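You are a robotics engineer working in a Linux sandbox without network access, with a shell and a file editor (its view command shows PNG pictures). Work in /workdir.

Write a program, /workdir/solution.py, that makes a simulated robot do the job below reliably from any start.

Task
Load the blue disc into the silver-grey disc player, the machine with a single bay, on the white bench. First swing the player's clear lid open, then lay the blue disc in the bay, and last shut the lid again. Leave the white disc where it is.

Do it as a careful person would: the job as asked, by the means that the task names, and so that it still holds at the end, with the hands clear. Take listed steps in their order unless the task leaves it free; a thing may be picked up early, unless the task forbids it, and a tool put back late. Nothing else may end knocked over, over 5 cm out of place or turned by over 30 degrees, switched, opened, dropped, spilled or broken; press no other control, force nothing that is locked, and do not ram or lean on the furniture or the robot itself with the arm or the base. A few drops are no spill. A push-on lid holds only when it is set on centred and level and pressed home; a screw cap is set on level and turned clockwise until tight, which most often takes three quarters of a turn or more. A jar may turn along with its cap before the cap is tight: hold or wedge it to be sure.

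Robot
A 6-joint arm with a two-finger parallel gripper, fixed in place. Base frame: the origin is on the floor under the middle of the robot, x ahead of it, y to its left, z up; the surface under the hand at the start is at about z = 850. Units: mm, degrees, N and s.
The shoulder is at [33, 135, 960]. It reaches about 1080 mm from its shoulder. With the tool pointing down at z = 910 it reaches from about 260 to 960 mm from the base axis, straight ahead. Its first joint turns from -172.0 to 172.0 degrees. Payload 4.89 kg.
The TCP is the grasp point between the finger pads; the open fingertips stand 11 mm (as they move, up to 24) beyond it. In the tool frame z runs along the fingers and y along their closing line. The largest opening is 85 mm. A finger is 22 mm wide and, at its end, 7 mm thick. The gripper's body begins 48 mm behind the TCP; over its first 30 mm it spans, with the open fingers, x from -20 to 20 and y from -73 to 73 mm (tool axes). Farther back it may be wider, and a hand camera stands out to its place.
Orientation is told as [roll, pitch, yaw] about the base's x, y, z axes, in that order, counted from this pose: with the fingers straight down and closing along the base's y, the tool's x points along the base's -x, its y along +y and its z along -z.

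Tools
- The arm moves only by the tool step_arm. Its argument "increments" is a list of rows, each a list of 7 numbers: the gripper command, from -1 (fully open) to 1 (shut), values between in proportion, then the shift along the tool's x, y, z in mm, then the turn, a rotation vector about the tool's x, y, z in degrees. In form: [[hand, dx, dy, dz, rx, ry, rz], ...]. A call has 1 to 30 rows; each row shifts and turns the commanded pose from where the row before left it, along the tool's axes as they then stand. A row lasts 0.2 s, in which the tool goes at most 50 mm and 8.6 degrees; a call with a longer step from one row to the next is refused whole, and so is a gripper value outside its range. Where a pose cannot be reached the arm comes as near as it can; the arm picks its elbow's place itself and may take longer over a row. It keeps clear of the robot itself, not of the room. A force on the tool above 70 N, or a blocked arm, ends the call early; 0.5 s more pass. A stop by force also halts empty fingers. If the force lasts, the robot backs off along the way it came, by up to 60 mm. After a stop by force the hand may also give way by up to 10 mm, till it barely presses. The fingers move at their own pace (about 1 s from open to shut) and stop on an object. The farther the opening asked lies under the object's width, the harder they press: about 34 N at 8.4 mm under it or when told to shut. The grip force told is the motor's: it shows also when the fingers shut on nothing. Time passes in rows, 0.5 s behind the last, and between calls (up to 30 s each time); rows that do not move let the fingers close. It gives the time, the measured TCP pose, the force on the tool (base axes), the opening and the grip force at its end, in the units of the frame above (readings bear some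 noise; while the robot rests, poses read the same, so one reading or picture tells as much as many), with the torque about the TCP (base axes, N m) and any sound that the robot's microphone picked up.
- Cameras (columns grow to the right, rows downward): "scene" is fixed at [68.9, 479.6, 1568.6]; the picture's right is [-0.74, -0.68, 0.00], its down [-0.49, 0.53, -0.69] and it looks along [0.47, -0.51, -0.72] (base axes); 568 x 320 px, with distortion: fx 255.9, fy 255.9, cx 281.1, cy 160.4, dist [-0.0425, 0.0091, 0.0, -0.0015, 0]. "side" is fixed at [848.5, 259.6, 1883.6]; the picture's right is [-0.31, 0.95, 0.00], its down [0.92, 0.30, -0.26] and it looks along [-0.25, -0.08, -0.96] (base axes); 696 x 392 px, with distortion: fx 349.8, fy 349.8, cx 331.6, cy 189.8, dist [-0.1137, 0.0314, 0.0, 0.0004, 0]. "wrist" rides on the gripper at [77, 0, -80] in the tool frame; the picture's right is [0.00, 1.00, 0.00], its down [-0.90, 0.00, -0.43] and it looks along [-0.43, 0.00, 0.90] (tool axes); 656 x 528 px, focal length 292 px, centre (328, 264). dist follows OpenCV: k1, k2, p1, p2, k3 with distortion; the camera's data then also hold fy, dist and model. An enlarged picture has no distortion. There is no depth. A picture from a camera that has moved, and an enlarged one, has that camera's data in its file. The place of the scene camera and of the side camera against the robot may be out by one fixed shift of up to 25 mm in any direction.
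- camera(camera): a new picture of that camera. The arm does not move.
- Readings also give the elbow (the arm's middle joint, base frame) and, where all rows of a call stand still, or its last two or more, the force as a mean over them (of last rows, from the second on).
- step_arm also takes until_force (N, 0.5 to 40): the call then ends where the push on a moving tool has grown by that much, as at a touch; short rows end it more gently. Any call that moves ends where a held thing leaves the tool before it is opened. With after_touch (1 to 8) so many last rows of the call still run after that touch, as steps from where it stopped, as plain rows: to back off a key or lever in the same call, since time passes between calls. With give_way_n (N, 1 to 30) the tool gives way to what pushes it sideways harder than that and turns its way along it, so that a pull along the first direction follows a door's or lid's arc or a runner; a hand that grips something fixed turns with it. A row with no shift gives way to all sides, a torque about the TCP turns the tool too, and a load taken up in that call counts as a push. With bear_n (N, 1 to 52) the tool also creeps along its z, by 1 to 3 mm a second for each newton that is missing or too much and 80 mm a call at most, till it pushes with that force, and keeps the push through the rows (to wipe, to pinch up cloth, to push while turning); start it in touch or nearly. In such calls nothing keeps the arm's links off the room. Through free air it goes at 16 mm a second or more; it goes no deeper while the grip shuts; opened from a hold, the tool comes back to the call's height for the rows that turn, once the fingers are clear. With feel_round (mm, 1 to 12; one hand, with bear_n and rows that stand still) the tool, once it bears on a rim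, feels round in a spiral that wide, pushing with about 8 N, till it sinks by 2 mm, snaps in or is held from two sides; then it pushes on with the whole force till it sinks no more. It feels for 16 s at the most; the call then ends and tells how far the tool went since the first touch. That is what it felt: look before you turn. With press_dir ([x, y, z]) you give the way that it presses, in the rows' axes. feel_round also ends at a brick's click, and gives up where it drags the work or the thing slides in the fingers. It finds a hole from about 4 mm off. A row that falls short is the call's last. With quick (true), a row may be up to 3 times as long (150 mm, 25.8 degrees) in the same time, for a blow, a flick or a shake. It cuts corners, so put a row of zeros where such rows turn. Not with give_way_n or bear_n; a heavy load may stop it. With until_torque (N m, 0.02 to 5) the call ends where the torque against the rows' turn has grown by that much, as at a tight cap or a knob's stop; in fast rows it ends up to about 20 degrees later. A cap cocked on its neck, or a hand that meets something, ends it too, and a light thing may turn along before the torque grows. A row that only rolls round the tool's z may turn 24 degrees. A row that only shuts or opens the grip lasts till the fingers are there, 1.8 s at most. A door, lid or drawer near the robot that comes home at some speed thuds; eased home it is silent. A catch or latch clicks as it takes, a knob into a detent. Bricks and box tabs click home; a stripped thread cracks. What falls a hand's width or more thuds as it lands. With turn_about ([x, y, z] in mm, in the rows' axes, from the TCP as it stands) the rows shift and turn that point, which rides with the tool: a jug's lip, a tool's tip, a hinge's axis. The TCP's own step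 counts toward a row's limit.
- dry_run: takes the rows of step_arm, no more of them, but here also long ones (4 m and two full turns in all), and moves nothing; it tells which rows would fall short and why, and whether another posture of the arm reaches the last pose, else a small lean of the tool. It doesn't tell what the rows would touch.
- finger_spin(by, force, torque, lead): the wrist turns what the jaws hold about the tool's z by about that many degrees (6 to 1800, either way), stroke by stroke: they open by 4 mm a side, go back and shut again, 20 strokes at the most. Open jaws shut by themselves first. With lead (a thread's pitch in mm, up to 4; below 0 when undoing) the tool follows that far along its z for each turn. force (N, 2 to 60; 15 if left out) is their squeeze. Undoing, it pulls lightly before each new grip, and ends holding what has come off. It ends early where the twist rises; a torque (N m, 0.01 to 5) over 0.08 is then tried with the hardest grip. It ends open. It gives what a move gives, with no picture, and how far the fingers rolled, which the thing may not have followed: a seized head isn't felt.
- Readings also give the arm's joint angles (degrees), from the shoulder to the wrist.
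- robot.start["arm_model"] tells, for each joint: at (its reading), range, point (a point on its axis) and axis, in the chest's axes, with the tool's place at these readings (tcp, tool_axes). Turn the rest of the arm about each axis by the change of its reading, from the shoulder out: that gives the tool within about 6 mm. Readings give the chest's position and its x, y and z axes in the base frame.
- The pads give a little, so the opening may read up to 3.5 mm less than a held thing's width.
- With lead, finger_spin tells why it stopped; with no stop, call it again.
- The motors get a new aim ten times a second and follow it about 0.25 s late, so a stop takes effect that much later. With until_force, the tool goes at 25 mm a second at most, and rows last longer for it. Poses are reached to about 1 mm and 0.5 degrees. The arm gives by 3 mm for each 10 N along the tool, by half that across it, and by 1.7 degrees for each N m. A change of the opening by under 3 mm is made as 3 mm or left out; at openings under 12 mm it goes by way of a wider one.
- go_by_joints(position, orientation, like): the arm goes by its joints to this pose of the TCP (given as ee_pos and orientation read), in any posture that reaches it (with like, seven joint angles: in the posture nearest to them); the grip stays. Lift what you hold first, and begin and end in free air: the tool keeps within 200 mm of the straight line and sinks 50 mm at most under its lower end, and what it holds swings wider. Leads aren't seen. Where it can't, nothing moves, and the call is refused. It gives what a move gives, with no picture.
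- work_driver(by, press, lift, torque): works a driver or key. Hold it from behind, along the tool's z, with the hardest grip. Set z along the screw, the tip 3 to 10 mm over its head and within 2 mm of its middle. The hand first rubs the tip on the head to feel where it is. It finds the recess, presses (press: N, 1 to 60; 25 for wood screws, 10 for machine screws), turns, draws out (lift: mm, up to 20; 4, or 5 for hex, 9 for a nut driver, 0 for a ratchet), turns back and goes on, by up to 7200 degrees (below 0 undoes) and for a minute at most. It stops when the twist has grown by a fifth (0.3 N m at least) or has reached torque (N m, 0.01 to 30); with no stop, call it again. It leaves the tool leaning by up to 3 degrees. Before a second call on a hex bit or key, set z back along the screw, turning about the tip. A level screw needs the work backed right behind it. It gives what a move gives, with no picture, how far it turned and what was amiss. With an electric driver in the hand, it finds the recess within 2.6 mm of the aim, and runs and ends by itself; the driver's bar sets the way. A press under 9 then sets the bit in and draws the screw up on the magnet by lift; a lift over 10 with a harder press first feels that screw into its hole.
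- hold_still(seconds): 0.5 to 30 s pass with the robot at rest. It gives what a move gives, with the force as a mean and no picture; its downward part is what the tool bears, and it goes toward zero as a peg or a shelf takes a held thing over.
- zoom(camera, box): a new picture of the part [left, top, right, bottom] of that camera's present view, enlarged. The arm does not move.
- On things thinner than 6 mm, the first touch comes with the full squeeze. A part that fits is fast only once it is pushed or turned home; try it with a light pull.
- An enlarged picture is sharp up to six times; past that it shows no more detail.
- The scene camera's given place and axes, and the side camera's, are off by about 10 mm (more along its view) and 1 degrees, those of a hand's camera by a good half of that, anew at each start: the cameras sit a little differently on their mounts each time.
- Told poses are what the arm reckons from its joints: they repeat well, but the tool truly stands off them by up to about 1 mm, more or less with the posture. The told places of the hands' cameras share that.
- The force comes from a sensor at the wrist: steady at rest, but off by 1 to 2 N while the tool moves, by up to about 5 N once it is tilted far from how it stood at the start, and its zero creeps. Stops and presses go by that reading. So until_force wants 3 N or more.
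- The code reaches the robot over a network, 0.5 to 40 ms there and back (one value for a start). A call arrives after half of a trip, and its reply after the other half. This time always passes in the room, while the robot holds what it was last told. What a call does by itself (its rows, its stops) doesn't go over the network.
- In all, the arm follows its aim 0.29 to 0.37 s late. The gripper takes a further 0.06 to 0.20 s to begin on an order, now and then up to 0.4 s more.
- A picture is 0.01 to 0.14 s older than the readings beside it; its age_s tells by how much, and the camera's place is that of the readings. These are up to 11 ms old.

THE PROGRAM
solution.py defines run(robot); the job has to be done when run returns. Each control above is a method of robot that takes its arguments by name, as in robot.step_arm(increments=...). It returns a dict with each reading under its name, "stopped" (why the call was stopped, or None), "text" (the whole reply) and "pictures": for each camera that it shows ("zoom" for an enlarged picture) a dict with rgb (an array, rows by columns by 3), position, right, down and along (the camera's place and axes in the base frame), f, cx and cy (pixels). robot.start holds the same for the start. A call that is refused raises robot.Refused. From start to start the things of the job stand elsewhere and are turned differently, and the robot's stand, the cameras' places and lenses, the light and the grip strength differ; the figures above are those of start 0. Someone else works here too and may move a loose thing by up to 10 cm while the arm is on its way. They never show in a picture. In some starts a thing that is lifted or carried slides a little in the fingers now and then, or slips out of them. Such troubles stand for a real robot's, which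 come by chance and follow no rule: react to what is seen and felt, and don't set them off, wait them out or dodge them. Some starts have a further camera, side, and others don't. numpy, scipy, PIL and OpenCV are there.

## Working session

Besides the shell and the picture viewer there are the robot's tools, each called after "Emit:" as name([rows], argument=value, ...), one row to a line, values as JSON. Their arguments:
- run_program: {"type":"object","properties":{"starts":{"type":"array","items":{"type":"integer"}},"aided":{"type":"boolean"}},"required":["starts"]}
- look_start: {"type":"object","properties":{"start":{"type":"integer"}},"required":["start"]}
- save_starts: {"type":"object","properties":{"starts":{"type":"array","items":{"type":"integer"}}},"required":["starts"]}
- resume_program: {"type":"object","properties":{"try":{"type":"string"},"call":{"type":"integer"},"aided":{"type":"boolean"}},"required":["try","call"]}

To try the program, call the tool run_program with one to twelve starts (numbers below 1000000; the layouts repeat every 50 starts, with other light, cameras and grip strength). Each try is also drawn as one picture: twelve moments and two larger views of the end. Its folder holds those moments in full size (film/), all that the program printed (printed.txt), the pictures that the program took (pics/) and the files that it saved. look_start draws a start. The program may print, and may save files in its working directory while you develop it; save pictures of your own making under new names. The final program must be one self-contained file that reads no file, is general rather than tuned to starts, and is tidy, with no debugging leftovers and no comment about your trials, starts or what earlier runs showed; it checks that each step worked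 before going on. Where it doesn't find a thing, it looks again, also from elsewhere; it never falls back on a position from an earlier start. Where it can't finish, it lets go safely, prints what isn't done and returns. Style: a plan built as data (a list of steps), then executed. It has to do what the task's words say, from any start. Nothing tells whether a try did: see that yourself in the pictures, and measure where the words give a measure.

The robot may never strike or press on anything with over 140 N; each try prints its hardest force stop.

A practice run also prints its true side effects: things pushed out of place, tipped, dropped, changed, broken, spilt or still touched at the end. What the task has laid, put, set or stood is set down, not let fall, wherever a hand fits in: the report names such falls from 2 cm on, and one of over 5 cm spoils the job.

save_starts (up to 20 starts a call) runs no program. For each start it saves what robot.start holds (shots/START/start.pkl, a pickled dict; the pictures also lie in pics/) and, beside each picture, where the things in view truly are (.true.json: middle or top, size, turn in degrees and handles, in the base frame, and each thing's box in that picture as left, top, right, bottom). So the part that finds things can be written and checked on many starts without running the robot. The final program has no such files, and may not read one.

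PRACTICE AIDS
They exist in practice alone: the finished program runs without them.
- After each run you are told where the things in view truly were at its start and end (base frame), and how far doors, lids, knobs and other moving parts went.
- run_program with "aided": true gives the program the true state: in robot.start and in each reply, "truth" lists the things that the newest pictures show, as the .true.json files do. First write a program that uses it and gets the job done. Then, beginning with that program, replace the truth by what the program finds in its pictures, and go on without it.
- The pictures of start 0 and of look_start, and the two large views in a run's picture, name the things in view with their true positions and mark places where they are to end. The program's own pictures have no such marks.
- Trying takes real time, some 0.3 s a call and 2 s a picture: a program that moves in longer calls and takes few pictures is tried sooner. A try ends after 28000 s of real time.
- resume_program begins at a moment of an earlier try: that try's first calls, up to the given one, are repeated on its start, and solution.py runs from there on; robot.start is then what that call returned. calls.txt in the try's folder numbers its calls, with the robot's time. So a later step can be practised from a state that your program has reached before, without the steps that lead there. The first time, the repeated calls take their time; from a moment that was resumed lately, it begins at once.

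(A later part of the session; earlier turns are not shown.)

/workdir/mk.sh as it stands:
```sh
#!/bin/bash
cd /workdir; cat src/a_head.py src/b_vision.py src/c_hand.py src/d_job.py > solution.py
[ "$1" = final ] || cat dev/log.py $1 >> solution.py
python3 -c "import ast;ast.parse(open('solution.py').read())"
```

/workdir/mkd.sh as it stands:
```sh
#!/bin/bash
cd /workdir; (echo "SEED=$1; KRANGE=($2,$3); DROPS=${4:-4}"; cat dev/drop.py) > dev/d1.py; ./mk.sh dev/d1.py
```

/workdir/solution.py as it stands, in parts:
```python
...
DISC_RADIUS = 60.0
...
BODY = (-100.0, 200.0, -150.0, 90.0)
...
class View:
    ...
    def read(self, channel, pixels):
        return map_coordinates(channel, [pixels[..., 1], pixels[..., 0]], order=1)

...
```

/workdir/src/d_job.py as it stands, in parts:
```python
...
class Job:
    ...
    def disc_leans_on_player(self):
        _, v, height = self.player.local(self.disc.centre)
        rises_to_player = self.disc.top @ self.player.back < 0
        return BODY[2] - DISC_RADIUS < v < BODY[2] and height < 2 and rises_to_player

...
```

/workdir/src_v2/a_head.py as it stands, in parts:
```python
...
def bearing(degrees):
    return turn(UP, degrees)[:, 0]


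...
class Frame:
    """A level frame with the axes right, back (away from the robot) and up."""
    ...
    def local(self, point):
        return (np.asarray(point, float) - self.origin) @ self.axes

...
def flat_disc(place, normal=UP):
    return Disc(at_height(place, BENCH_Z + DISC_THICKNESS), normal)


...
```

```bash
cd /workdir && cat > dev/mv.py <<'P'

# ================= dev: stale positions, as if a thing had been moved
_M={'rng':None,'done':set()}
def _once(k):
    if k in _M['done']: return False
    _M['done'].add(k); return True
def _vec(lo,hi):
    r=_M['rng']; return bearing(r.uniform(0,360))*r.uniform(lo,hi)
_tu=Job.true_up_camera
def true_up_camera(j):
    if _once('cal'):
        _M['rng']=np.random.default_rng(int(j.disc.centre[0]*1000)%100000)
        d=_vec(70,100); e=_vec(60,100); print('STALE disc',d.round(),'player',e.round())
        j.disc=flat_disc(j.disc.centre+d); j.player=Frame(j.player.origin+e,j.player.yaw+_M['rng'].uniform(-15,15))
    _tu(j)
_sl=Job.slide_disc
def slide_disc(j,spot,shift):
    if _once('slide'):
        d=_vec(10,100)
        while j.player.local(spot+d)[1]>-195 or j.edge.local(spot+d)[1]<30: d=_vec(10,100)
        print('STALE slide',(d@j.player.axes).round()); j.disc=flat_disc(j.disc.centre+d); spot=spot+d
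    _sl(j,spot,shift)
Job.slide_disc=slide_disc
_pu=Job.pick_up_disc
def pick_up_disc(j):
    if _once('pick'):
        d=j.edge.right*_M['rng'].uniform(-100,100); print('STALE pick',(d@j.player.axes).round()); j.disc=flat_disc(j.disc.centre+d)
    _pu(j)
PLAN=[s._replace(action={_tu:true_up_camera,_pu:pick_up_disc}.get(s.action,s.action)) for s in PLAN]
P
./mk.sh dev/mv.py
```

```text
(no output)
```

Emit:
run_program(starts=[116,117,118,119,120,121,122,132], aided=true)

```text
start 116: the program ran to its end; ended at 190 s after 126 calls; force stops 0; side effects: none; picture: runs/034_start116/film.png
truly, at the start (base frame, mm): player lid middle [764.0, 269.0, 936.0], turned to -0.0 degrees (shut 0.0, open 100.0); master disc middle [553.0, 65.0, 851.0], turned -108.0 degrees; player bay top [767.0, 273.0, 910.0], turned -45.0 degrees; player play button middle [646.0, 222.0, 913.0], slid to -0.0 (shut 0.0, open 3.0); player skip button middle [681.0, 186.0, 913.0], slid to -0.0 (shut 0.0, open 3.0); player stop button middle [716.0, 151.0, 913.0], slid to -0.0 (shut 0.0, open 3.0)
truly, at the end (base frame, mm): player lid middle [764.0, 270.0, 936.0], turned to -0.0 degrees (shut 0.0, open 100.0); master disc middle [767.0, 272.0, 919.0], turned -83.0 degrees; player bay top [767.0, 273.0, 910.0], turned -45.0 degrees; player skip button middle [681.0, 186.0, 913.0], slid to -0.0 (shut 0.0, open 3.0); player stop button middle [716.0, 151.0, 913.0], slid to -0.0 (shut 0.0, open 3.0); player play button middle [646.0, 222.0, 913.0], slid to -0.0 (shut 0.0, open 3.0); disc player middle [781.0, 216.0, 891.0], turned -45.0 degrees; player power switch middle [872.0, 175.0, 916.0], slid to -0.0 (shut 0.0, open 14.0); player mains cord middle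 [910.0, 321.0, 876.0]; copier start button middle [484.0, 371.0, 928.0], slid to -0.0 (shut 0.0, open 3.0); disc copy lid middle [562.0, 474.0, 951.0], turned to -0.0 degrees (shut 0.0, open 100.0); player mains plug middle [997.0, 326.0, 905.0], turned -45.0 degrees
truly, parts that move: player lid turns from 0 (shut) to 100 (open) degrees: -0 at the start, -0 to 95.5 on the way, -0 at the end; player play button slides from 0 (shut) to 3 (open) mm: -0 at the start, -0 to -0 on the way, -0 at the end; player skip button slides from 0 (shut) to 3 (open) mm: -0 at the start, -0 to -0 on the way, -0 at the end; player stop button slides from 0 (shut) to 3 (open) mm: -0 at the start, -0 to -0 on the way, -0 at the end; copier start button slides from 0 (shut) to 3 (open) mm: -0 at the start, -0 to -0 on the way, -0 at the end; disc copy lid turns from 0 (shut) to 100 (open) degrees: -0 at the start, -0 to -0 on the way, -0 at the end; store bench second drawer slides from 0 (shut) to 360 (open) mm: 0 at the start, 0 to 0 on the way, 0 at the end; player power switch slides from 0 (shut) to 14 (open) mm: 0 at the start, 0 to 0 on the way, -0 at the end
STALE disc [-62.  66.   0.] player [-16.  92.   0.]
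STALE slide [ 87. -14.   0.]
Could not slide the disc over the edge: the disc is no longer where it was
   t 74.5 tcp [  82. -288.  -36.]
STALE pick [-91.  -0.   0.]
Could not pick up the disc: the disc is no longer where it was
   t 109.9 tcp [ -50. -524.   41.]
w25 disc [-4.2  6.7 12.3] tilt 10.5 err [-0.7  0.7  1.3]
The blue disc is in the player and the lid is shut.

start 117: the program ran to its end; ended at 193 s after 129 calls; force stops 0; side effects: none; picture: runs/034_start117/film.png
truly, at the start (base frame, mm): player lid middle [799.0, 234.0, 936.0], turned to -0.0 degrees (shut 0.0, open 100.0); master disc middle [574.0, 142.0, 851.0], turned 48.0 degrees; player bay top [802.0, 237.0, 910.0], turned -45.0 degrees
truly, at the end (base frame, mm): player lid middle [799.0, 234.0, 936.0], turned to -0.0 degrees (shut 0.0, open 100.0); master disc middle [802.0, 238.0, 919.0], turned 73.0 degrees; player bay top [802.0, 237.0, 910.0], turned -45.0 degrees; player skip button middle [716.0, 151.0, 913.0], slid to -0.0 (shut 0.0, open 3.0); player stop button middle [752.0, 116.0, 913.0], slid to -0.0 (shut 0.0, open 3.0); player play button middle [681.0, 186.0, 913.0], slid to -0.0 (shut 0.0, open 3.0); disc player middle [817.0, 181.0, 891.0], turned -45.0 degrees; player power switch middle [907.0, 140.0, 916.0], slid to -0.0 (shut 0.0, open 14.0); player mains cord middle [946.0, 286.0, 876.0]; copier start button middle [520.0, 336.0, 928.0], slid to -0.0 (shut 0.0, open 3.0); disc copy lid middle [598.0, 438.0, 951.0], turned to -0.0 degrees (shut 0.0, open 100.0); player mains plug middle [1033.0, 291.0, 905.0], turned -45.0 degrees
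truly, parts that move: player lid turns from 0 (shut) to 100 (open) degrees: -0 at the start, -0 to 96.5 on the way, -0 at the end; player play button slides from 0 (shut) to 3 (open) mm: -0 at the start, -0 to -0 on the way, -0 at the end; player skip button slides from 0 (shut) to 3 (open) mm: -0 at the start, -0 to -0 on the way, -0 at the end; player stop button slides from 0 (shut) to 3 (open) mm: -0 at the start, -0 to -0 on the way, -0 at the end; copier start button slides from 0 (shut) to 3 (open) mm: -0 at the start, -0 to -0 on the way, -0 at the end; store bench second drawer slides from 0 (shut) to 360 (open) mm: 0 at the start, 0 to 0 on the way, 0 at the end; disc copy lid turns from 0 (shut) to 100 (open) degrees: -0 at the start, -0 to -0 on the way, -0 at the end; player power switch slides from 0 (shut) to 14 (open) mm: 0 at the start, 0 to 0 on the way, -0 at the end
STALE disc [-55. -75.   0.] player [-98. -15.   0.]
STALE slide [  7. -19.   0.]
Could not slide the disc over the edge: the disc is no longer where it was
   t 74.1 tcp [ -87. -225.  -34.]
STALE pick [-16.   0.   0.]
Could not pick up the disc: the disc is no longer where it was
   t 121.8 tcp [ -21. -524.   42.]
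The blue disc is in the player and the lid is shut.

start 118: the program ran to its end; ended at 218 s after 150 calls; force stops 0; side effects: none; picture: runs/034_start118/film.png
truly, at the start (base frame, mm): player lid middle [799.0, 234.0, 936.0], turned to -0.0 degrees (shut 0.0, open 100.0); master disc middle [732.0, -156.0, 851.0], turned -25.0 degrees; player bay top [802.0, 237.0, 910.0], turned -45.0 degrees; copier start button middle [520.0, 336.0, 928.0], slid to -0.0 (shut 0.0, open 3.0); player play button middle [681.0, 186.0, 913.0], slid to -0.0 (shut 0.0, open 3.0); blank disc middle [364.0, 223.0, 851.0], turned -45.0 degrees; player skip button middle [716.0, 151.0, 913.0], slid to -0.0 (shut 0.0, open 3.0); disc copy lid middle [598.0, 438.0, 951.0], turned to -0.0 degrees (shut 0.0, open 100.0)
truly, at the end (base frame, mm): player lid middle [800.0, 234.0, 936.0], turned to -0.0 degrees (shut 0.0, open 100.0); master disc middle [803.0, 237.0, 919.0], turned 1.0 degrees; player bay top [803.0, 237.0, 910.0], turned -45.0 degrees; player skip button middle [716.0, 151.0, 913.0], slid to -0.0 (shut 0.0, open 3.0); player stop button middle [752.0, 116.0, 913.0], slid to -0.0 (shut 0.0, open 3.0); player play button middle [681.0, 186.0, 913.0], slid to -0.0 (shut 0.0, open 3.0); disc player middle [817.0, 181.0, 891.0], turned -45.0 degrees; player power switch middle [907.0, 140.0, 916.0], slid to 0.0 (shut 0.0, open 14.0); player mains cord middle [946.0, 286.0, 876.0]; copier start button middle [520.0, 336.0, 928.0], slid to -0.0 (shut 0.0, open 3.0); disc copy lid middle [598.0, 438.0, 951.0], turned to -0.0 degrees (shut 0.0, open 100.0); player mains plug middle [1033.0, 291.0, 905.0], turned -45.0 degrees
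truly, parts that move: player lid turns from 0 (shut) to 100 (open) degrees: -0 at the start, -0 to 96.6 on the way, -0 at the end; copier start button slides from 0 (shut) to 3 (open) mm: -0 at the start, -0 to -0 on the way, -0 at the end; player play button slides from 0 (shut) to 3 (open) mm: -0 at the start, -0 to -0 on the way, -0 at the end; player skip button slides from 0 (shut) to 3 (open) mm: -0 at the start, -0 to -0 on the way, -0 at the end; disc copy lid turns from 0 (shut) to 100 (open) degrees: -0 at the start, -0 to -0 on the way, -0 at the end; player stop button slides from 0 (shut) to 3 (open) mm: -0 at the start, -0 to -0 on the way, -0 at the end; player power switch slides from 0 (shut) to 14 (open) mm: 0 at the start, 0 to 0 on the way, 0 at the end; store bench second drawer slides from 0 (shut) to 360 (open) mm: 0 at the start, 0 to 0 on the way, 0 at the end
STALE disc [-88.  22.   0.] player [-34.  55.   0.]
Could not true up the hand camera: the disc went out of sight
   t 27.1 tcp [ 259. -363.  221.]
STALE slide [-17.   3.   0.]
Could not slide the disc over the edge: the disc is no longer where it was
   t 104.2 tcp [ 210. -302.  -34.]
STALE pick [42. -0.  0.]
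Could not pick up the disc: the disc is no longer where it was
   t 148.2 tcp [ 279. -525.   41.]
The blue disc is in the player and the lid is shut.

start 119: the program ran to its end; ended at 177 s after 119 calls; force stops 0; side effects: none; picture: runs/034_start119/film.png
truly, at the start (base frame, mm): player lid middle [835.0, 198.0, 936.0], turned to -0.0 degrees (shut 0.0, open 100.0); master disc middle [750.0, -123.0, 851.0], turned -81.0 degrees; player bay top [838.0, 202.0, 910.0], turned -45.0 degrees; copier power switch middle [392.0, 459.0, 931.0], slid to 0.0 (shut 0.0, open 14.0); disc master lid middle [502.0, 534.0, 951.0], turned to -0.0 degrees (shut 0.0, open 100.0); copier start button middle [555.0, 301.0, 928.0], slid to -0.0 (shut 0.0, open 3.0); desk fan vanes middle [221.0, 741.0, 1115.0], turned to 0.0 degrees (shut 0.0, open 180.0); disc copy lid middle [633.0, 403.0, 951.0], turned to -0.0 degrees (shut 0.0, open 100.0); disc copier middle [541.0, 442.0, 898.0], turned -45.0 degrees; blank disc middle [400.0, 187.0, 851.0], turned -45.0 degrees
truly, at the end (base frame, mm): player lid middle [835.0, 199.0, 936.0], turned to -0.0 degrees (shut 0.0, open 100.0); master disc middle [838.0, 202.0, 919.0], turned -55.0 degrees; player bay top [838.0, 202.0, 910.0], turned -45.0 degrees; player skip button middle [752.0, 115.0, 913.0], slid to -0.0 (shut 0.0, open 3.0); player stop button middle [787.0, 80.0, 913.0], slid to -0.0 (shut 0.0, open 3.0); player play button middle [716.0, 151.0, 913.0], slid to -0.0 (shut 0.0, open 3.0); disc player middle [852.0, 145.0, 891.0], turned -45.0 degrees; player power switch middle [942.0, 104.0, 916.0], slid to 0.0 (shut 0.0, open 14.0); player mains cord middle [981.0, 250.0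, 876.0]; copier start button middle [555.0, 301.0, 928.0], slid to -0.0 (shut 0.0, open 3.0); disc copy lid middle [633.0, 403.0, 951.0], turned to -0.0 degrees (shut 0.0, open 100.0); player mains plug middle [1068.0, 255.0, 905.0], turned -45.0 degrees
truly, parts that move: player lid turns from 0 (shut) to 100 (open) degrees: -0 at the start, -0 to 95.3 on the way, -0 at the end; copier power switch slides from 0 (shut) to 14 (open) mm: 0 at the start, 0 to 0 on the way, 0 at the end; disc master lid turns from 0 (shut) to 100 (open) degrees: -0 at the start, -0 to -0 on the way, -0 at the end; copier start button slides from 0 (shut) to 3 (open) mm: -0 at the start, -0 to -0 on the way, -0 at the end; desk fan vanes turns from 0 (shut) to 180 (open) degrees: 0 at the start, 0 to 0 on the way, 0 at the end; disc copy lid turns from 0 (shut) to 100 (open) degrees: -0 at the start, -0 to -0 on the way, -0 at the end; player stop button slides from 0 (shut) to 3 (open) mm: -0 at the start, -0 to -0 on the way, -0 at the end; player skip button slides from 0 (shut) to 3 (open) mm: -0 at the start, -0 to -0 on the way, -0 at the end
STALE disc [-69. -35.   0.] player [96.  9.  0.]
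STALE slide [-4. 17.  0.]
Could not slide the disc over the edge: the disc is no longer where it was
   t 75.1 tcp [ 162. -252.  -35.]
STALE pick [-27.   0.   0.]
Could not pick up the disc: the disc is no longer where it was
   t 109.5 tcp [ 186. -523.   42.]
The blue disc is in the player and the lid is shut.

start 120: the program ran to its end; ended at 181 s after 119 calls; force stops 0; side effects: none; picture: runs/034_start120/film.png
truly, at the start (base frame, mm): player lid middle [835.0, 199.0, 936.0], turned to -0.0 degrees (shut 0.0, open 100.0); master disc middle [707.0, -143.0, 851.0], turned -52.0 degrees; player bay top [838.0, 202.0, 910.0], turned -45.0 degrees
truly, at the end (base frame, mm): player lid middle [835.0, 199.0, 936.0], turned to -0.0 degrees (shut 0.0, open 100.0); master disc middle [838.0, 201.0, 919.0], turned -27.0 degrees; player bay top [838.0, 202.0, 910.0], turned -45.0 degrees; player skip button middle [752.0, 116.0, 913.0], slid to -0.0 (shut 0.0, open 3.0); player stop button middle [787.0, 80.0, 913.0], slid to -0.0 (shut 0.0, open 3.0); player play button middle [716.0, 151.0, 913.0], slid to -0.0 (shut 0.0, open 3.0); disc player middle [852.0, 145.0, 891.0], turned -45.0 degrees; player power switch middle [943.0, 104.0, 916.0], slid to -0.0 (shut 0.0, open 14.0); player mains cord middle [981.0, 250.0, 876.0]; copier start button middle [555.0, 301.0, 928.0], slid to -0.0 (shut 0.0, open 3.0); disc copy lid middle [633.0, 403.0, 951.0], turned to -0.0 degrees (shut 0.0, open 100.0); player mains plug middle [1068.0, 255.0, 905.0], turned -45.0 degrees
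truly, parts that move: player lid turns from 0 (shut) to 100 (open) degrees: -0 at the start, -0 to 95 on the way, -0 at the end; player stop button slides from 0 (shut) to 3 (open) mm: -0 at the start, -0 to -0 on the way, -0 at the end; player skip button slides from 0 (shut) to 3 (open) mm: -0 at the start, -0 to -0 on the way, -0 at the end; player play button slides from 0 (shut) to 3 (open) mm: -0 at the start, -0 to -0 on the way, -0 at the end; store bench second drawer slides from 0 (shut) to 360 (open) mm: 0 at the start, 0 to 0 on the way, 0 at the end; copier start button slides from 0 (shut) to 3 (open) mm: -0 at the start, -0 to -0 on the way, -0 at the end; player power switch slides from 0 (shut) to 14 (open) mm: 0 at the start, 0 to 0 on the way, -0 at the end; disc copy lid turns from 0 (shut) to 100 (open) degrees: -0 at the start, -0 to -0 on the way, -0 at the end
STALE disc [-77. -62.   0.] player [-23.  72.   0.]
STALE slide [-55. -36.   0.]
Could not slide the disc over the edge: the disc is no longer where it was
   t 74.5 tcp [  96. -348.  -35.]
STALE pick [51.  0.  0.]
Could not pick up the disc: the disc is no longer where it was
   t 110.4 tcp [ 247. -524.   42.]
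The blue disc is in the player and the lid is shut.

start 121: the program ran to its end; ended at 170 s after 110 calls; force stops 0; side effects: none; picture: runs/034_start121/film.png
truly, at the start (base frame, mm): player lid middle [800.0, 234.0, 936.0], turned to -0.0 degrees (shut 0.0, open 100.0); master disc middle [558.0, -50.0, 851.0], turned -127.0 degrees; player bay top [803.0, 237.0, 910.0], turned -45.0 degrees
truly, at the end (base frame, mm): player lid middle [800.0, 234.0, 936.0], turned to -0.0 degrees (shut 0.0, open 100.0); master disc middle [803.0, 236.0, 919.0], turned -101.0 degrees; player bay top [803.0, 237.0, 910.0], turned -45.0 degrees; player skip button middle [716.0, 151.0, 913.0], slid to -0.0 (shut 0.0, open 3.0); player stop button middle [752.0, 115.0, 913.0], slid to -0.0 (shut 0.0, open 3.0); player play button middle [681.0, 186.0, 913.0], slid to -0.0 (shut 0.0, open 3.0); disc player middle [817.0, 180.0, 891.0], turned -45.0 degrees; player power switch middle [907.0, 139.0, 916.0], slid to 0.0 (shut 0.0, open 14.0); player mains cord middle [946.0, 285.0, 876.0]; copier start button middle [520.0, 336.0, 928.0], slid to -0.0 (shut 0.0, open 3.0); disc copy lid middle [598.0, 438.0, 951.0], turned to -0.0 degrees (shut 0.0, open 100.0); player mains plug middle [1033.0, 290.0, 905.0], turned -45.0 degrees
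truly, parts that move: player lid turns from 0 (shut) to 100 (open) degrees: -0 at the start, -0 to 95.3 on the way, -0 at the end; player play button slides from 0 (shut) to 3 (open) mm: -0 at the start, -0 to -0 on the way, -0 at the end; player skip button slides from 0 (shut) to 3 (open) mm: -0 at the start, -0 to -0 on the way, -0 at the end; player stop button slides from 0 (shut) to 3 (open) mm: -0 at the start, -0 to -0 on the way, -0 at the end; copier start button slides from 0 (shut) to 3 (open) mm: -0 at the start, -0 to -0 on the way, -0 at the end; store bench second drawer slides from 0 (shut) to 360 (open) mm: 0 at the start, 0 to 0 on the way, 0 at the end; disc copy lid turns from 0 (shut) to 100 (open) degrees: -0 at the start, -0 to -0 on the way, -0 at the end; player power switch slides from 0 (shut) to 14 (open) mm: 0 at the start, 0 to 0 on the way, 0 at the end
STALE disc [-81.  29.   0.] player [ 61. -26.   0.]
STALE slide [12. -3.  0.]
Could not slide the disc over the edge: the disc is no longer where it was
   t 74.8 tcp [  39. -354.  -35.]
STALE pick [61.  0.  0.]
Could not pick up the disc: the disc is no longer where it was
   t 98.4 tcp [ 132. -525.   41.]
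The blue disc is in the player and the lid is shut.

start 122: the program ran to its end; ended at 191 s after 128 calls; force stops 0; side effects: none; picture: runs/034_start122/film.png
truly, at the start (base frame, mm): player lid middle [764.0, 269.0, 936.0], turned to -0.0 degrees (shut 0.0, open 100.0); master disc middle [503.0, 118.0, 851.0], turned -168.0 degrees; player bay top [767.0, 273.0, 910.0], turned -45.0 degrees
truly, at the end (base frame, mm): player lid middle [764.0, 270.0, 936.0], turned to -0.0 degrees (shut 0.0, open 100.0); master disc middle [768.0, 272.0, 919.0], turned -143.0 degrees; player bay top [767.0, 273.0, 910.0], turned -45.0 degrees; player skip button middle [681.0, 186.0, 913.0], slid to -0.0 (shut 0.0, open 3.0); player stop button middle [716.0, 151.0, 913.0], slid to -0.0 (shut 0.0, open 3.0); player play button middle [646.0, 222.0, 913.0], slid to -0.0 (shut 0.0, open 3.0); disc player middle [781.0, 216.0, 891.0], turned -45.0 degrees; player power switch middle [872.0, 175.0, 916.0], slid to 0.0 (shut 0.0, open 14.0); player mains cord middle [910.0, 321.0, 876.0]; copier start button middle [484.0, 371.0, 928.0], slid to -0.0 (shut 0.0, open 3.0); disc copy lid middle [562.0, 474.0, 951.0], turned to -0.0 degrees (shut 0.0, open 100.0); player mains plug middle [997.0, 326.0, 905.0], turned -45.0 degrees
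truly, parts that move: player lid turns from 0 (shut) to 100 (open) degrees: -0 at the start, -0 to 95.3 on the way, -0 at the end; player play button slides from 0 (shut) to 3 (open) mm: -0 at the start, -0 to -0 on the way, -0 at the end; player skip button slides from 0 (shut) to 3 (open) mm: -0 at the start, -0 to -0 on the way, -0 at the end; copier start button slides from 0 (shut) to 3 (open) mm: -0 at the start, -0 to -0 on the way, -0 at the end; player stop button slides from 0 (shut) to 3 (open) mm: -0 at the start, -0 to -0 on the way, -0 at the end; store bench second drawer slides from 0 (shut) to 360 (open) mm: 0 at the start, 0 to 0 on the way, 0 at the end; disc copy lid turns from 0 (shut) to 100 (open) degrees: -0 at the start, -0 to -0 on the way, -0 at the end; disc master lid turns from 0 (shut) to 100 (open) degrees: -0 at the start, -0 to -0 on the way, -0 at the end
STALE disc [-70. -31.   0.] player [-76.  17.   0.]
STALE slide [22.  7.  0.]
Could not slide the disc over the edge: the disc is no longer where it was
   t 74.6 tcp [ -55. -265.  -35.]
STALE pick [93.  0.  0.]
Could not pick up the disc: the disc is no longer where it was
   t 120.8 tcp [ 116. -524.   42.]
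The blue disc is in the player and the lid is shut.

start 132: the program ran to its end; ended at 191 s after 128 calls; force stops 0; side effects: none; picture: runs/034_start132/film.png
truly, at the start (base frame, mm): player lid middle [870.0, 234.0, 936.0], turned to -0.0 degrees (shut 0.0, open 100.0); master disc middle [842.0, -171.0, 851.0], turned -142.0 degrees; player bay top [873.0, 237.0, 910.0], turned -45.0 degrees; copier start button middle [590.0, 336.0, 928.0], slid to -0.0 (shut 0.0, open 3.0); blank disc middle [435.0, 223.0, 851.0], turned -45.0 degrees; copier power switch middle [428.0, 494.0, 931.0], slid to 0.0 (shut 0.0, open 14.0)
truly, at the end (base frame, mm): player lid middle [870.0, 234.0, 936.0], turned to -0.0 degrees (shut 0.0, open 100.0); master disc middle [874.0, 236.0, 919.0], turned -117.0 degrees; player bay top [873.0, 237.0, 910.0], turned -45.0 degrees; player skip button middle [787.0, 151.0, 913.0], slid to -0.0 (shut 0.0, open 3.0); player stop button middle [822.0, 116.0, 913.0], slid to -0.0 (shut 0.0, open 3.0); player play button middle [752.0, 186.0, 913.0], slid to -0.0 (shut 0.0, open 3.0); disc player middle [887.0, 181.0, 891.0], turned -45.0 degrees; player power switch middle [978.0, 140.0, 916.0], slid to 0.0 (shut 0.0, open 14.0); player mains cord middle [1016.0, 286.0, 876.0]; copier start button middle [590.0, 336.0, 928.0], slid to -0.0 (shut 0.0, open 3.0); disc copy lid middle [669.0, 438.0, 951.0], turned to -0.0 degrees (shut 0.0, open 100.0); player mains plug middle [1103.0, 291.0, 905.0], turned -45.0 degrees
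truly, parts that move: player lid turns from 0 (shut) to 100 (open) degrees: -0 at the start, -0 to 94.8 on the way, -0 at the end; copier start button slides from 0 (shut) to 3 (open) mm: -0 at the start, -0 to -0 on the way, -0 at the end; copier power switch slides from 0 (shut) to 14 (open) mm: 0 at the start, 0 to 0 on the way, 0 at the end; player stop button slides from 0 (shut) to 3 (open) mm: -0 at the start, -0 to -0 on the way, -0 at the end; player skip button slides from 0 (shut) to 3 (open) mm: -0 at the start, -0 to -0 on the way, -0 at the end; player play button slides from 0 (shut) to 3 (open) mm: -0 at the start, -0 to -0 on the way, -0 at the end; player power switch slides from 0 (shut) to 14 (open) mm: 0 at the start, 0 to 0 on the way, 0 at the end; store bench second drawer slides from 0 (shut) to 360 (open) mm: 0 at the start, 0 to 0 on the way, 0 at the end
STALE disc [-67.  50.   0.] player [ 65. -57.   0.]
STALE slide [ 31. -74.   0.]
Could not slide the disc over the edge: the disc is no longer where it was
   t 75.0 tcp [ 298. -361.  -35.]
STALE pick [-99.  -0.   0.]
Could not pick up the disc: the disc is no longer where it was
   t 122.4 tcp [ 123. -524.   41.]
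The blue disc is in the player and the lid is shut.
```

```bash
cd /workdir && ./mkd.sh 77 5.5 8.5 2 && echo ok
```

```text
ok
```

Emit:
run_program(starts=[104,123,124,125,126,127], aided=true)

```text
start 104: the program ran to its end; ended at 289 s after 198 calls; force stops 0; side effects: none; picture: runs/035_start104/film.png
truly, at the start (base frame, mm): player lid middle [799.0, 305.0, 936.0], turned to -0.0 degrees (shut 0.0, open 100.0); master disc middle [558.0, 89.0, 851.0], turned 67.0 degrees; player bay top [802.0, 308.0, 910.0], turned -45.0 degrees
truly, at the end (base frame, mm): player lid middle [799.0, 305.0, 936.0], turned to -0.0 degrees (shut 0.0, open 100.0); master disc middle [803.0, 308.0, 919.0], turned 15.0 degrees; player bay top [802.0, 308.0, 910.0], turned -45.0 degrees; player skip button middle [716.0, 222.0, 913.0], slid to -0.0 (shut 0.0, open 3.0); player stop button middle [752.0, 186.0, 913.0], slid to -0.0 (shut 0.0, open 3.0); player play button middle [681.0, 257.0, 913.0], slid to -0.0 (shut 0.0, open 3.0); disc player middle [817.0, 251.0, 891.0], turned -45.0 degrees; player power switch middle [907.0, 210.0, 916.0], slid to 0.0 (shut 0.0, open 14.0); player mains cord middle [946.0, 356.0, 876.0]; copier start button middle [520.0, 407.0, 928.0], slid to -0.0 (shut 0.0, open 3.0); disc copy lid middle [598.0, 509.0, 951.0], turned to -0.0 degrees (shut 0.0, open 100.0); player mains plug middle [1033.0, 361.0, 905.0], turned -45.0 degrees
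truly, parts that move: player lid turns from 0 (shut) to 100 (open) degrees: -0 at the start, -0 to 95.4 on the way, -0 at the end; player skip button slides from 0 (shut) to 3 (open) mm: -0 at the start, -0 to -0 on the way, -0 at the end; player play button slides from 0 (shut) to 3 (open) mm: -0 at the start, -0 to -0 on the way, -0 at the end; player stop button slides from 0 (shut) to 3 (open) mm: -0 at the start, -0 to -0 on the way, -0 at the end; copier start button slides from 0 (shut) to 3 (open) mm: -0 at the start, -0 to -0 on the way, -0 at the end; store bench second drawer slides from 0 (shut) to 360 (open) mm: 0 at the start, 0 to 0 on the way, 0 at the end; player power switch slides from 0 (shut) to 14 (open) mm: 0 at the start, 0 to 0 on the way, 0 at the end; disc copy lid turns from 0 (shut) to 100 (open) degrees: -0 at the start, -0 to -0 on the way, -0 at the end
DROP 7.9 (array([  11., -114.,   12.]), 17) gap 0.0
Could not lay the disc in the bay: dropped
   t 102.6 tcp [ 117. -216.  148.]
w22 disc [  10.4 -113.5   12.1] tilt 16.9 err [-1.7  0.4  0.1]
w23 disc [  10.3 -113.7   12.1] tilt 17.0 err [-1.8  0.2  0.1]
Could not seat the disc on the spindle: the disc isn't in the bay
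   t 130.1 tcp [ 10. -74. 175.]
DROP 6.9 (array([  28., -239.,  -59.]), 180) gap 0.0
Could not lay the disc in the bay: dropped
   t 181.9 tcp [ 120. -244.  148.]
The blue disc is in the player and the lid is shut.

start 123: the program ran to its end; ended at 267 s after 175 calls; force stops 0; side effects: none; picture: runs/035_start123/film.png
truly, at the start (base frame, mm): player lid middle [835.0, 199.0, 936.0], turned to -0.0 degrees (shut 0.0, open 100.0); master disc middle [641.0, -82.0, 851.0], turned -167.0 degrees; player bay top [838.0, 202.0, 910.0], turned -45.0 degrees
truly, at the end (base frame, mm): player lid middle [835.0, 199.0, 936.0], turned to -0.0 degrees (shut 0.0, open 100.0); master disc middle [838.0, 203.0, 919.0], turned 124.0 degrees; player bay top [838.0, 202.0, 910.0], turned -45.0 degrees; player skip button middle [752.0, 116.0, 913.0], slid to -0.0 (shut 0.0, open 3.0); player stop button middle [787.0, 80.0, 913.0], slid to -0.0 (shut 0.0, open 3.0); player play button middle [716.0, 151.0, 913.0], slid to -0.0 (shut 0.0, open 3.0); disc player middle [852.0, 145.0, 891.0], turned -45.0 degrees; player power switch middle [943.0, 104.0, 916.0], slid to 0.0 (shut 0.0, open 14.0); player mains cord middle [981.0, 250.0, 876.0]; copier start button middle [555.0, 301.0, 928.0], slid to -0.0 (shut 0.0, open 3.0); disc copy lid middle [633.0, 403.0, 951.0], turned to -0.0 degrees (shut 0.0, open 100.0); player mains plug middle [1068.0, 255.0, 905.0], turned -45.0 degrees
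truly, parts that move: player lid turns from 0 (shut) to 100 (open) degrees: -0 at the start, -0 to 96 on the way, -0 at the end; player stop button slides from 0 (shut) to 3 (open) mm: -0 at the start, -0 to -0 on the way, -0 at the end; player skip button slides from 0 (shut) to 3 (open) mm: -0 at the start, -0 to -0 on the way, -0 at the end; player play button slides from 0 (shut) to 3 (open) mm: -0 at the start, -0 to -0 on the way, -0 at the end; player power switch slides from 0 (shut) to 14 (open) mm: 0 at the start, 0 to 0 on the way, 0 at the end; copier start button slides from 0 (shut) to 3 (open) mm: -0 at the start, -0 to -0 on the way, -0 at the end; store bench second drawer slides from 0 (shut) to 360 (open) mm: 0 at the start, 0 to 0 on the way, 0 at the end; disc copy lid turns from 0 (shut) to 100 (open) degrees: -0 at the start, -0 to -0 on the way, -0 at the end
DROP 6.9 (array([  26., -230.,  -59.]), 180) gap 0.0
Could not lay the disc in the bay: dropped
   t 104.9 tcp [ 120. -244.  147.]
DROP 8.0 (array([  13., -217.,  -59.]), 0) gap 0.0
Could not lay the disc in the bay: dropped
   t 172.0 tcp [ 119. -213.  148.]
The blue disc is in the player and the lid is shut.

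start 124: the program ran to its end; ended at 279 s after 188 calls; force stops 0; side effects: none; picture: runs/035_start124/film.png
truly, at the start (base frame, mm): player lid middle [835.0, 269.0, 936.0], turned to -0.0 degrees (shut 0.0, open 100.0); master disc middle [631.0, 60.0, 851.0], turned 179.0 degrees; player bay top [838.0, 272.0, 910.0], turned -45.0 degrees
truly, at the end (base frame, mm): player lid middle [835.0, 269.0, 936.0], turned to -0.0 degrees (shut 0.0, open 100.0); master disc middle [839.0, 272.0, 919.0], turned -96.0 degrees; player bay top [838.0, 272.0, 910.0], turned -45.0 degrees; player skip button middle [752.0, 186.0, 913.0], slid to -0.0 (shut 0.0, open 3.0); player stop button middle [787.0, 151.0, 913.0], slid to -0.0 (shut 0.0, open 3.0); player play button middle [716.0, 221.0, 913.0], slid to -0.0 (shut 0.0, open 3.0); disc player middle [852.0, 216.0, 891.0], turned -45.0 degrees; player power switch middle [943.0, 175.0, 916.0], slid to 0.0 (shut 0.0, open 14.0); player mains cord middle [981.0, 321.0, 876.0]; copier start button middle [555.0, 371.0, 928.0], slid to -0.0 (shut 0.0, open 3.0); disc copy lid middle [633.0, 474.0, 951.0], turned to -0.0 degrees (shut 0.0, open 100.0); player mains plug middle [1068.0, 326.0, 905.0], turned -45.0 degrees
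truly, parts that move: player lid turns from 0 (shut) to 100 (open) degrees: -0 at the start, -0 to 94.7 on the way, -0 at the end; player skip button slides from 0 (shut) to 3 (open) mm: -0 at the start, -0 to -0 on the way, -0 at the end; player stop button slides from 0 (shut) to 3 (open) mm: -0 at the start, -0 to -0 on the way, -0 at the end; player play button slides from 0 (shut) to 3 (open) mm: -0 at the start, -0 to -0 on the way, -0 at the end; copier start button slides from 0 (shut) to 3 (open) mm: -0 at the start, -0 to -0 on the way, -0 at the end; player power switch slides from 0 (shut) to 14 (open) mm: 0 at the start, 0 to 0 on the way, 0 at the end; store bench second drawer slides from 0 (shut) to 360 (open) mm: 0 at the start, 0 to 0 on the way, 0 at the end; disc copy lid turns from 0 (shut) to 100 (open) degrees: -0 at the start, -0 to -0 on the way, -0 at the end
DROP 6.5 (array([  18., -196.,  -28.]), 32) gap 0.0
Could not lay the disc in the bay: dropped
   t 106.2 tcp [ 121. -254.  148.]
w20 disc [  18.5 -196.   -27.1] tilt 32.4 err [-0.1 -0.1  0.9]
DROP 6.1 (array([  16., -194.,  -27.]), 33) gap 0.0
Could not lay the disc in the bay: dropped
   t 171.7 tcp [ 124. -267.  148.]
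w28 disc [  15.8 -194.3  -26.6] tilt 32.9 err [-0.   0.   0.4]
The blue disc is in the player and the lid is shut.

start 125: the program ran to its end; ended at 320 s after 217 calls; force stops 0; side effects: none; picture: runs/035_start125/film.png
truly, at the start (base frame, mm): player lid middle [835.0, 270.0, 936.0], turned to -0.0 degrees (shut 0.0, open 100.0); master disc middle [523.0, 173.0, 851.0], turned -164.0 degrees; player bay top [838.0, 273.0, 910.0], turned -45.0 degrees; copier power switch middle [392.0, 530.0, 931.0], slid to 0.0 (shut 0.0, open 14.0); desk fan vanes middle [221.0, 812.0, 1115.0], turned to 0.0 degrees (shut 0.0, open 180.0); disc master lid middle [502.0, 605.0, 951.0], turned to -0.0 degrees (shut 0.0, open 100.0)
truly, at the end (base frame, mm): player lid middle [835.0, 270.0, 936.0], turned to -0.0 degrees (shut 0.0, open 100.0); master disc middle [839.0, 273.0, 919.0], turned -88.0 degrees; player bay top [838.0, 273.0, 910.0], turned -45.0 degrees; player skip button middle [752.0, 187.0, 913.0], slid to -0.0 (shut 0.0, open 3.0); player stop button middle [787.0, 151.0, 913.0], slid to -0.0 (shut 0.0, open 3.0); player play button middle [717.0, 222.0, 913.0], slid to -0.0 (shut 0.0, open 3.0); disc player middle [852.0, 216.0, 891.0], turned -45.0 degrees; player power switch middle [943.0, 175.0, 916.0], slid to 0.0 (shut 0.0, open 14.0); player mains cord middle [981.0, 321.0, 876.0]; copier start button middle [555.0, 371.0, 928.0], slid to -0.0 (shut 0.0, open 3.0); disc copy lid middle [633.0, 474.0, 951.0], turned to -0.0 degrees (shut 0.0, open 100.0); player mains plug middle [1068.0, 326.0, 905.0], turned -45.0 degrees
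truly, parts that move: player lid turns from 0 (shut) to 100 (open) degrees: -0 at the start, -0 to 95.6 on the way, -0 at the end; copier power switch slides from 0 (shut) to 14 (open) mm: 0 at the start, 0 to 0 on the way, 0 at the end; desk fan vanes turns from 0 (shut) to 180 (open) degrees: 0 at the start, 0 to 0 on the way, 0 at the end; disc master lid turns from 0 (shut) to 100 (open) degrees: -0 at the start, -0 to -0 on the way, -0 at the end; copier start button slides from 0 (shut) to 3 (open) mm: -0 at the start, -0 to -0 on the way, -0 at the end; player play button slides from 0 (shut) to 3 (open) mm: -0 at the start, -0 to -0 on the way, -0 at the end; player skip button slides from 0 (shut) to 3 (open) mm: -0 at the start, -0 to -0 on the way, -0 at the end; player stop button slides from 0 (shut) to 3 (open) mm: -0 at the start, -0 to -0 on the way, -0 at the end
DROP 7.9 (array([  21., -149.,    1.]), 18) gap 0.0
Could not lay the disc in the bay: dropped
   t 120.0 tcp [ 119. -217.  148.]
w24 disc [  20.1 -149.9    1.4] tilt 18.1 err [-1.  -0.8  0.4]
Could not slide the disc over the edge: the disc lies where the fingers can't get at it
   t 135.6 tcp [  21. -110.  162.]
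w26 disc [  20.3 -150.3    1.5] tilt 18.2 err [-0.8 -1.2  0.5]
w27 disc [  21.5 -200.5  -28.2] tilt 30.8 err [-1.  -0.4  0.8]
DROP 6.3 (array([  23., -201.,  -29.]), 31) gap 0.0
Could not lay the disc in the bay: dropped
   t 212.4 tcp [ 124. -263.  150.]
w35 disc [  22.1 -201.3  -28.5] tilt 30.8 err [-1.1 -0.4  0.5]
The blue disc is in the player and the lid is shut.

start 126: the program ran to its end; ended at 308 s after 189 calls; force stops 0; side effects: none; picture: runs/035_start126/film.png
truly, at the start (base frame, mm): player lid middle [799.0, 234.0, 936.0], turned to -0.0 degrees (shut 0.0, open 100.0); master disc middle [733.0, -59.0, 851.0], turned -144.0 degrees; player bay top [802.0, 237.0, 910.0], turned -45.0 degrees; copier power switch middle [357.0, 494.0, 931.0], slid to 0.0 (shut 0.0, open 14.0)
truly, at the end (base frame, mm): player lid middle [799.0, 234.0, 936.0], turned to -0.0 degrees (shut 0.0, open 100.0); master disc middle [802.0, 238.0, 919.0], turned 154.0 degrees; player bay top [803.0, 237.0, 910.0], turned -45.0 degrees; player skip button middle [716.0, 151.0, 913.0], slid to -0.0 (shut 0.0, open 3.0); player stop button middle [752.0, 116.0, 913.0], slid to -0.0 (shut 0.0, open 3.0); player play button middle [681.0, 186.0, 913.0], slid to -0.0 (shut 0.0, open 3.0); disc player middle [817.0, 181.0, 891.0], turned -45.0 degrees; player power switch middle [907.0, 140.0, 916.0], slid to 0.0 (shut 0.0, open 14.0); player mains cord middle [946.0, 286.0, 876.0]; copier start button middle [520.0, 336.0, 928.0], slid to -0.0 (shut 0.0, open 3.0); disc copy lid middle [598.0, 438.0, 951.0], turned to -0.0 degrees (shut 0.0, open 100.0); player mains plug middle [1033.0, 291.0, 905.0], turned -45.0 degrees
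truly, parts that move: player lid turns from 0 (shut) to 100 (open) degrees: -0 at the start, -0 to 96.2 on the way, -0 at the end; copier power switch slides from 0 (shut) to 14 (open) mm: 0 at the start, 0 to 0 on the way, 0 at the end; player stop button slides from 0 (shut) to 3 (open) mm: -0 at the start, -0 to -0 on the way, -0 at the end; player skip button slides from 0 (shut) to 3 (open) mm: -0 at the start, -0 to -0 on the way, -0 at the end; player play button slides from 0 (shut) to 3 (open) mm: -0 at the start, -0 to -0 on the way, -0 at the end; player power switch slides from 0 (shut) to 14 (open) mm: 0 at the start, 0 to 0 on the way, 0 at the end; store bench second drawer slides from 0 (shut) to 360 (open) mm: 0 at the start, 0 to 0 on the way, 0 at the end; copier start button slides from 0 (shut) to 3 (open) mm: -0 at the start, -0 to -0 on the way, -0 at the end
DROP 7.3 (array([  22., -234.,  -59.]), 180) gap 0.0
Could not lay the disc in the bay: dropped
   t 112.5 tcp [ 120. -233.  148.]
DROP 7.2 (array([  23., -185.,  -24.]), 36) gap 0.0
Could not lay the disc in the bay: dropped
   t 181.8 tcp [ 121. -236.  148.]
w27 disc [  22.5 -185.1  -23.3] tilt 36.5 err [-0.5  0.   0.7]
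w28 disc [  23.4 -201.2  -28.3] tilt 30.6 err [-0.3  0.1  0.7]
The blue disc is in the player and the lid is shut.

start 127: the program ran to its end; ended at 279 s after 181 calls; force stops 0; side effects: none; picture: runs/035_start127/film.png
truly, at the start (base frame, mm): player lid middle [870.0, 234.0, 936.0], turned to -0.0 degrees (shut 0.0, open 100.0); master disc middle [717.0, 23.0, 851.0], turned 81.0 degrees; player bay top [873.0, 237.0, 910.0], turned -45.0 degrees
truly, at the end (base frame, mm): player lid middle [870.0, 234.0, 936.0], turned to -0.0 degrees (shut 0.0, open 100.0); master disc middle [873.0, 237.0, 919.0], turned 157.0 degrees; player bay top [873.0, 237.0, 910.0], turned -45.0 degrees; player skip button middle [787.0, 151.0, 913.0], slid to -0.0 (shut 0.0, open 3.0); player stop button middle [822.0, 116.0, 913.0], slid to -0.0 (shut 0.0, open 3.0); player play button middle [752.0, 186.0, 913.0], slid to -0.0 (shut 0.0, open 3.0); disc player middle [887.0, 181.0, 891.0], turned -45.0 degrees; player power switch middle [978.0, 140.0, 916.0], slid to -0.0 (shut 0.0, open 14.0); player mains cord middle [1016.0, 286.0, 876.0]; copier start button middle [590.0, 336.0, 928.0], slid to -0.0 (shut 0.0, open 3.0); disc copy lid middle [669.0, 438.0, 951.0], turned to -0.0 degrees (shut 0.0, open 100.0); player mains plug middle [1103.0, 291.0, 905.0], turned -45.0 degrees
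truly, parts that move: player lid turns from 0 (shut) to 100 (open) degrees: -0 at the start, -0 to 95.1 on the way, -0 at the end; player stop button slides from 0 (shut) to 3 (open) mm: -0 at the start, -0 to -0 on the way, -0 at the end; player skip button slides from 0 (shut) to 3 (open) mm: -0 at the start, -0 to -0 on the way, -0 at the end; player play button slides from 0 (shut) to 3 (open) mm: -0 at the start, -0 to -0 on the way, -0 at the end; copier start button slides from 0 (shut) to 3 (open) mm: -0 at the start, -0 to -0 on the way, -0 at the end; store bench second drawer slides from 0 (shut) to 360 (open) mm: 0 at the start, 0 to 0 on the way, 0 at the end; player power switch slides from 0 (shut) to 14 (open) mm: 0 at the start, 0 to 0 on the way, -0 at the end; disc copy lid turns from 0 (shut) to 100 (open) degrees: -0 at the start, -0 to -0 on the way, -0 at the end
DROP 5.8 (array([  32., -212.,  -59.]), 0) gap 0.0
Could not lay the disc in the bay: dropped
   t 110.5 tcp [ 123. -274.  148.]
DROP 5.9 (array([  27., -195.,  -27.]), 32) gap 0.0
Could not lay the disc in the bay: dropped
   t 167.2 tcp [ 125. -272.  148.]
w27 disc [  26.5 -195.   -27. ] tilt 32.4 err [-1.  -0.3  0. ]
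The blue disc is in the player and the lid is shut.
```

```bash
cd /workdir && python3 - <<'P'
p='src/d_job.py'; s=open(p).read()
a="return BODY[2] - DISC_RADIUS < v < BODY[2] and height < 2 and rises_to_player"
assert a in s
s=s.replace(a,"return -DISC_RADIUS < v - BODY[2] < 5 and height < 5 and rises_to_player")
open(p,'w').write(s)
P
./mk.sh final; awk 'length>100 {print FNR": "length}' solution.py; wc solution.py; grep -n -i "truth\|pickle\|debug\|trial\|dev" solution.py; sed -n '/^# -* the job/,/def confirm_disc/p' solution.py; md5sum solution.py
```

```text
  987  5187 44306 solution.py
# ---------------------------------------------------------------- the job

# Camera stations for a search, as (bearing, distance from the base axis, height, lean).
LOOKOUTS = [(10, 400, 1380, 22), (-25, 400, 1380, 15), (10, 330, 1380, 0), (45, 400, 1380, 15),
            (-10, 480, 1300, 30)]
# Shifts of the camera between close looks at one thing, which move any glare on it.
SIDESTEPS = (0, -50, 50, 0)
# Views of the disc that true up the camera, as (turn of the hand, height, shift to the left).
CALIBRATION_VIEWS = [(0, 300, 0), (90, 280, 0), (90, 160, 0), (0, 160, 90), (0, 160, -90),
                     (-90, 160, 0), (-90, 280, 0)]
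# Stretch of the edge, to the right of the robot, where the arm can take the disc with a level hand.
PINCH_STRETCH = (330.0, 620.0)
EDGE_MARGIN = 16.0
PINCH_HEADING = 22.0
PINCH_DEPTH = 30.0
# The disc goes in over the bay's front right corner, where the hand has the most room.
LAY_HEADING = 47.0
CARRY_PITCH = 28.0
CLEARANCE = 14.0
OVER_WALLS = DECK_Z + WALL_HEIGHT + CLEARANCE
SEAT_HEIGHT = 9.0


class Job:
    def __init__(self, robot):
        self.hand = Hand(robot)
        self.mount = np.zeros(6)
        self.player = self.edge = self.disc = None
        self.lid_angle = None
        self.depth = None
        self.disc_was_held = False

    # ---- looking

    def look(self, place, forward, lean, opening=WIDE):
        axes = upright(forward, lean)
        pose = within_reach(place - axes @ CAMERA_AT, axes, at_height(place, BENCH_Z))
        self.hand.move(pose, opening=opening)
        return self.hand.picture(self.mount)

    def look_round(self):
        for towards, distance, height, lean in LOOKOUTS:
            yield self.look(at_height(distance * bearing(towards), height), bearing(towards), lean)

    def look_at_player(self, aside=0):
        """Measure the player and its lid from close by, and return the view."""
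        for shift in (aside, *SIDESTEPS[1:]):
            station = self.player.world([10 + shift, -180, 272])
            view = self.look(station, self.player.back, 22)
            seen = find_player(view, self.player)
            if seen is not None:
                moved = np.linalg.norm(seen.world([0, 0, 272]) - self.player.world([0, 0, 272]))
                self.player = seen
                self.lid_angle = find_lid_angle(view, seen)
                if moved < 25 and self.lid_angle is not None:
                    return view
        raise Setback("the player and its lid can't be made out")

    def spot_disc(self, view):
        disc = find_disc(view)
        if disc is None and self.disc_was_held:
            return find_flipped_disc(view, self.player)
        return disc

    def look_at_disc(self):
        """Measure the disc from close by, searching for it if it isn't where it was last."""
        def deep_in_player(disc):
            return not disc.on_bench and self.player.local(disc.centre)[1] > -50

        def close_view(aside):
            if deep_in_player(self.disc):
                return self.look_at_player(aside)
            station = self.disc.centre + self.player.axes @ [aside, -40, 240]
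            return self.look(station, self.player.back, 2, 0 if self.disc.on_bench else WIDE)

        def wide_views():
            for u in (0, 200, -150):
                yield self.look(self.player.world([u, -340, 380]), self.player.back, 4)
            yield self.look_at_player()
            yield from self.look_round()

        for aside in (0, *SIDESTEPS):
            seen = self.spot_disc(close_view(aside))
            if seen is None:
                seen = next(filter(None, map(self.spot_disc, wide_views())), None)
                if seen is None:
                    break
            elif deep_in_player(seen) == deep_in_player(self.disc):
                self.disc = seen
                return
            self.disc = seen
        raise Setback("the blue disc isn't to be seen")

    def confirm_disc(self):
8fface712ac9f6d86347304c863448d7  solution.py
```

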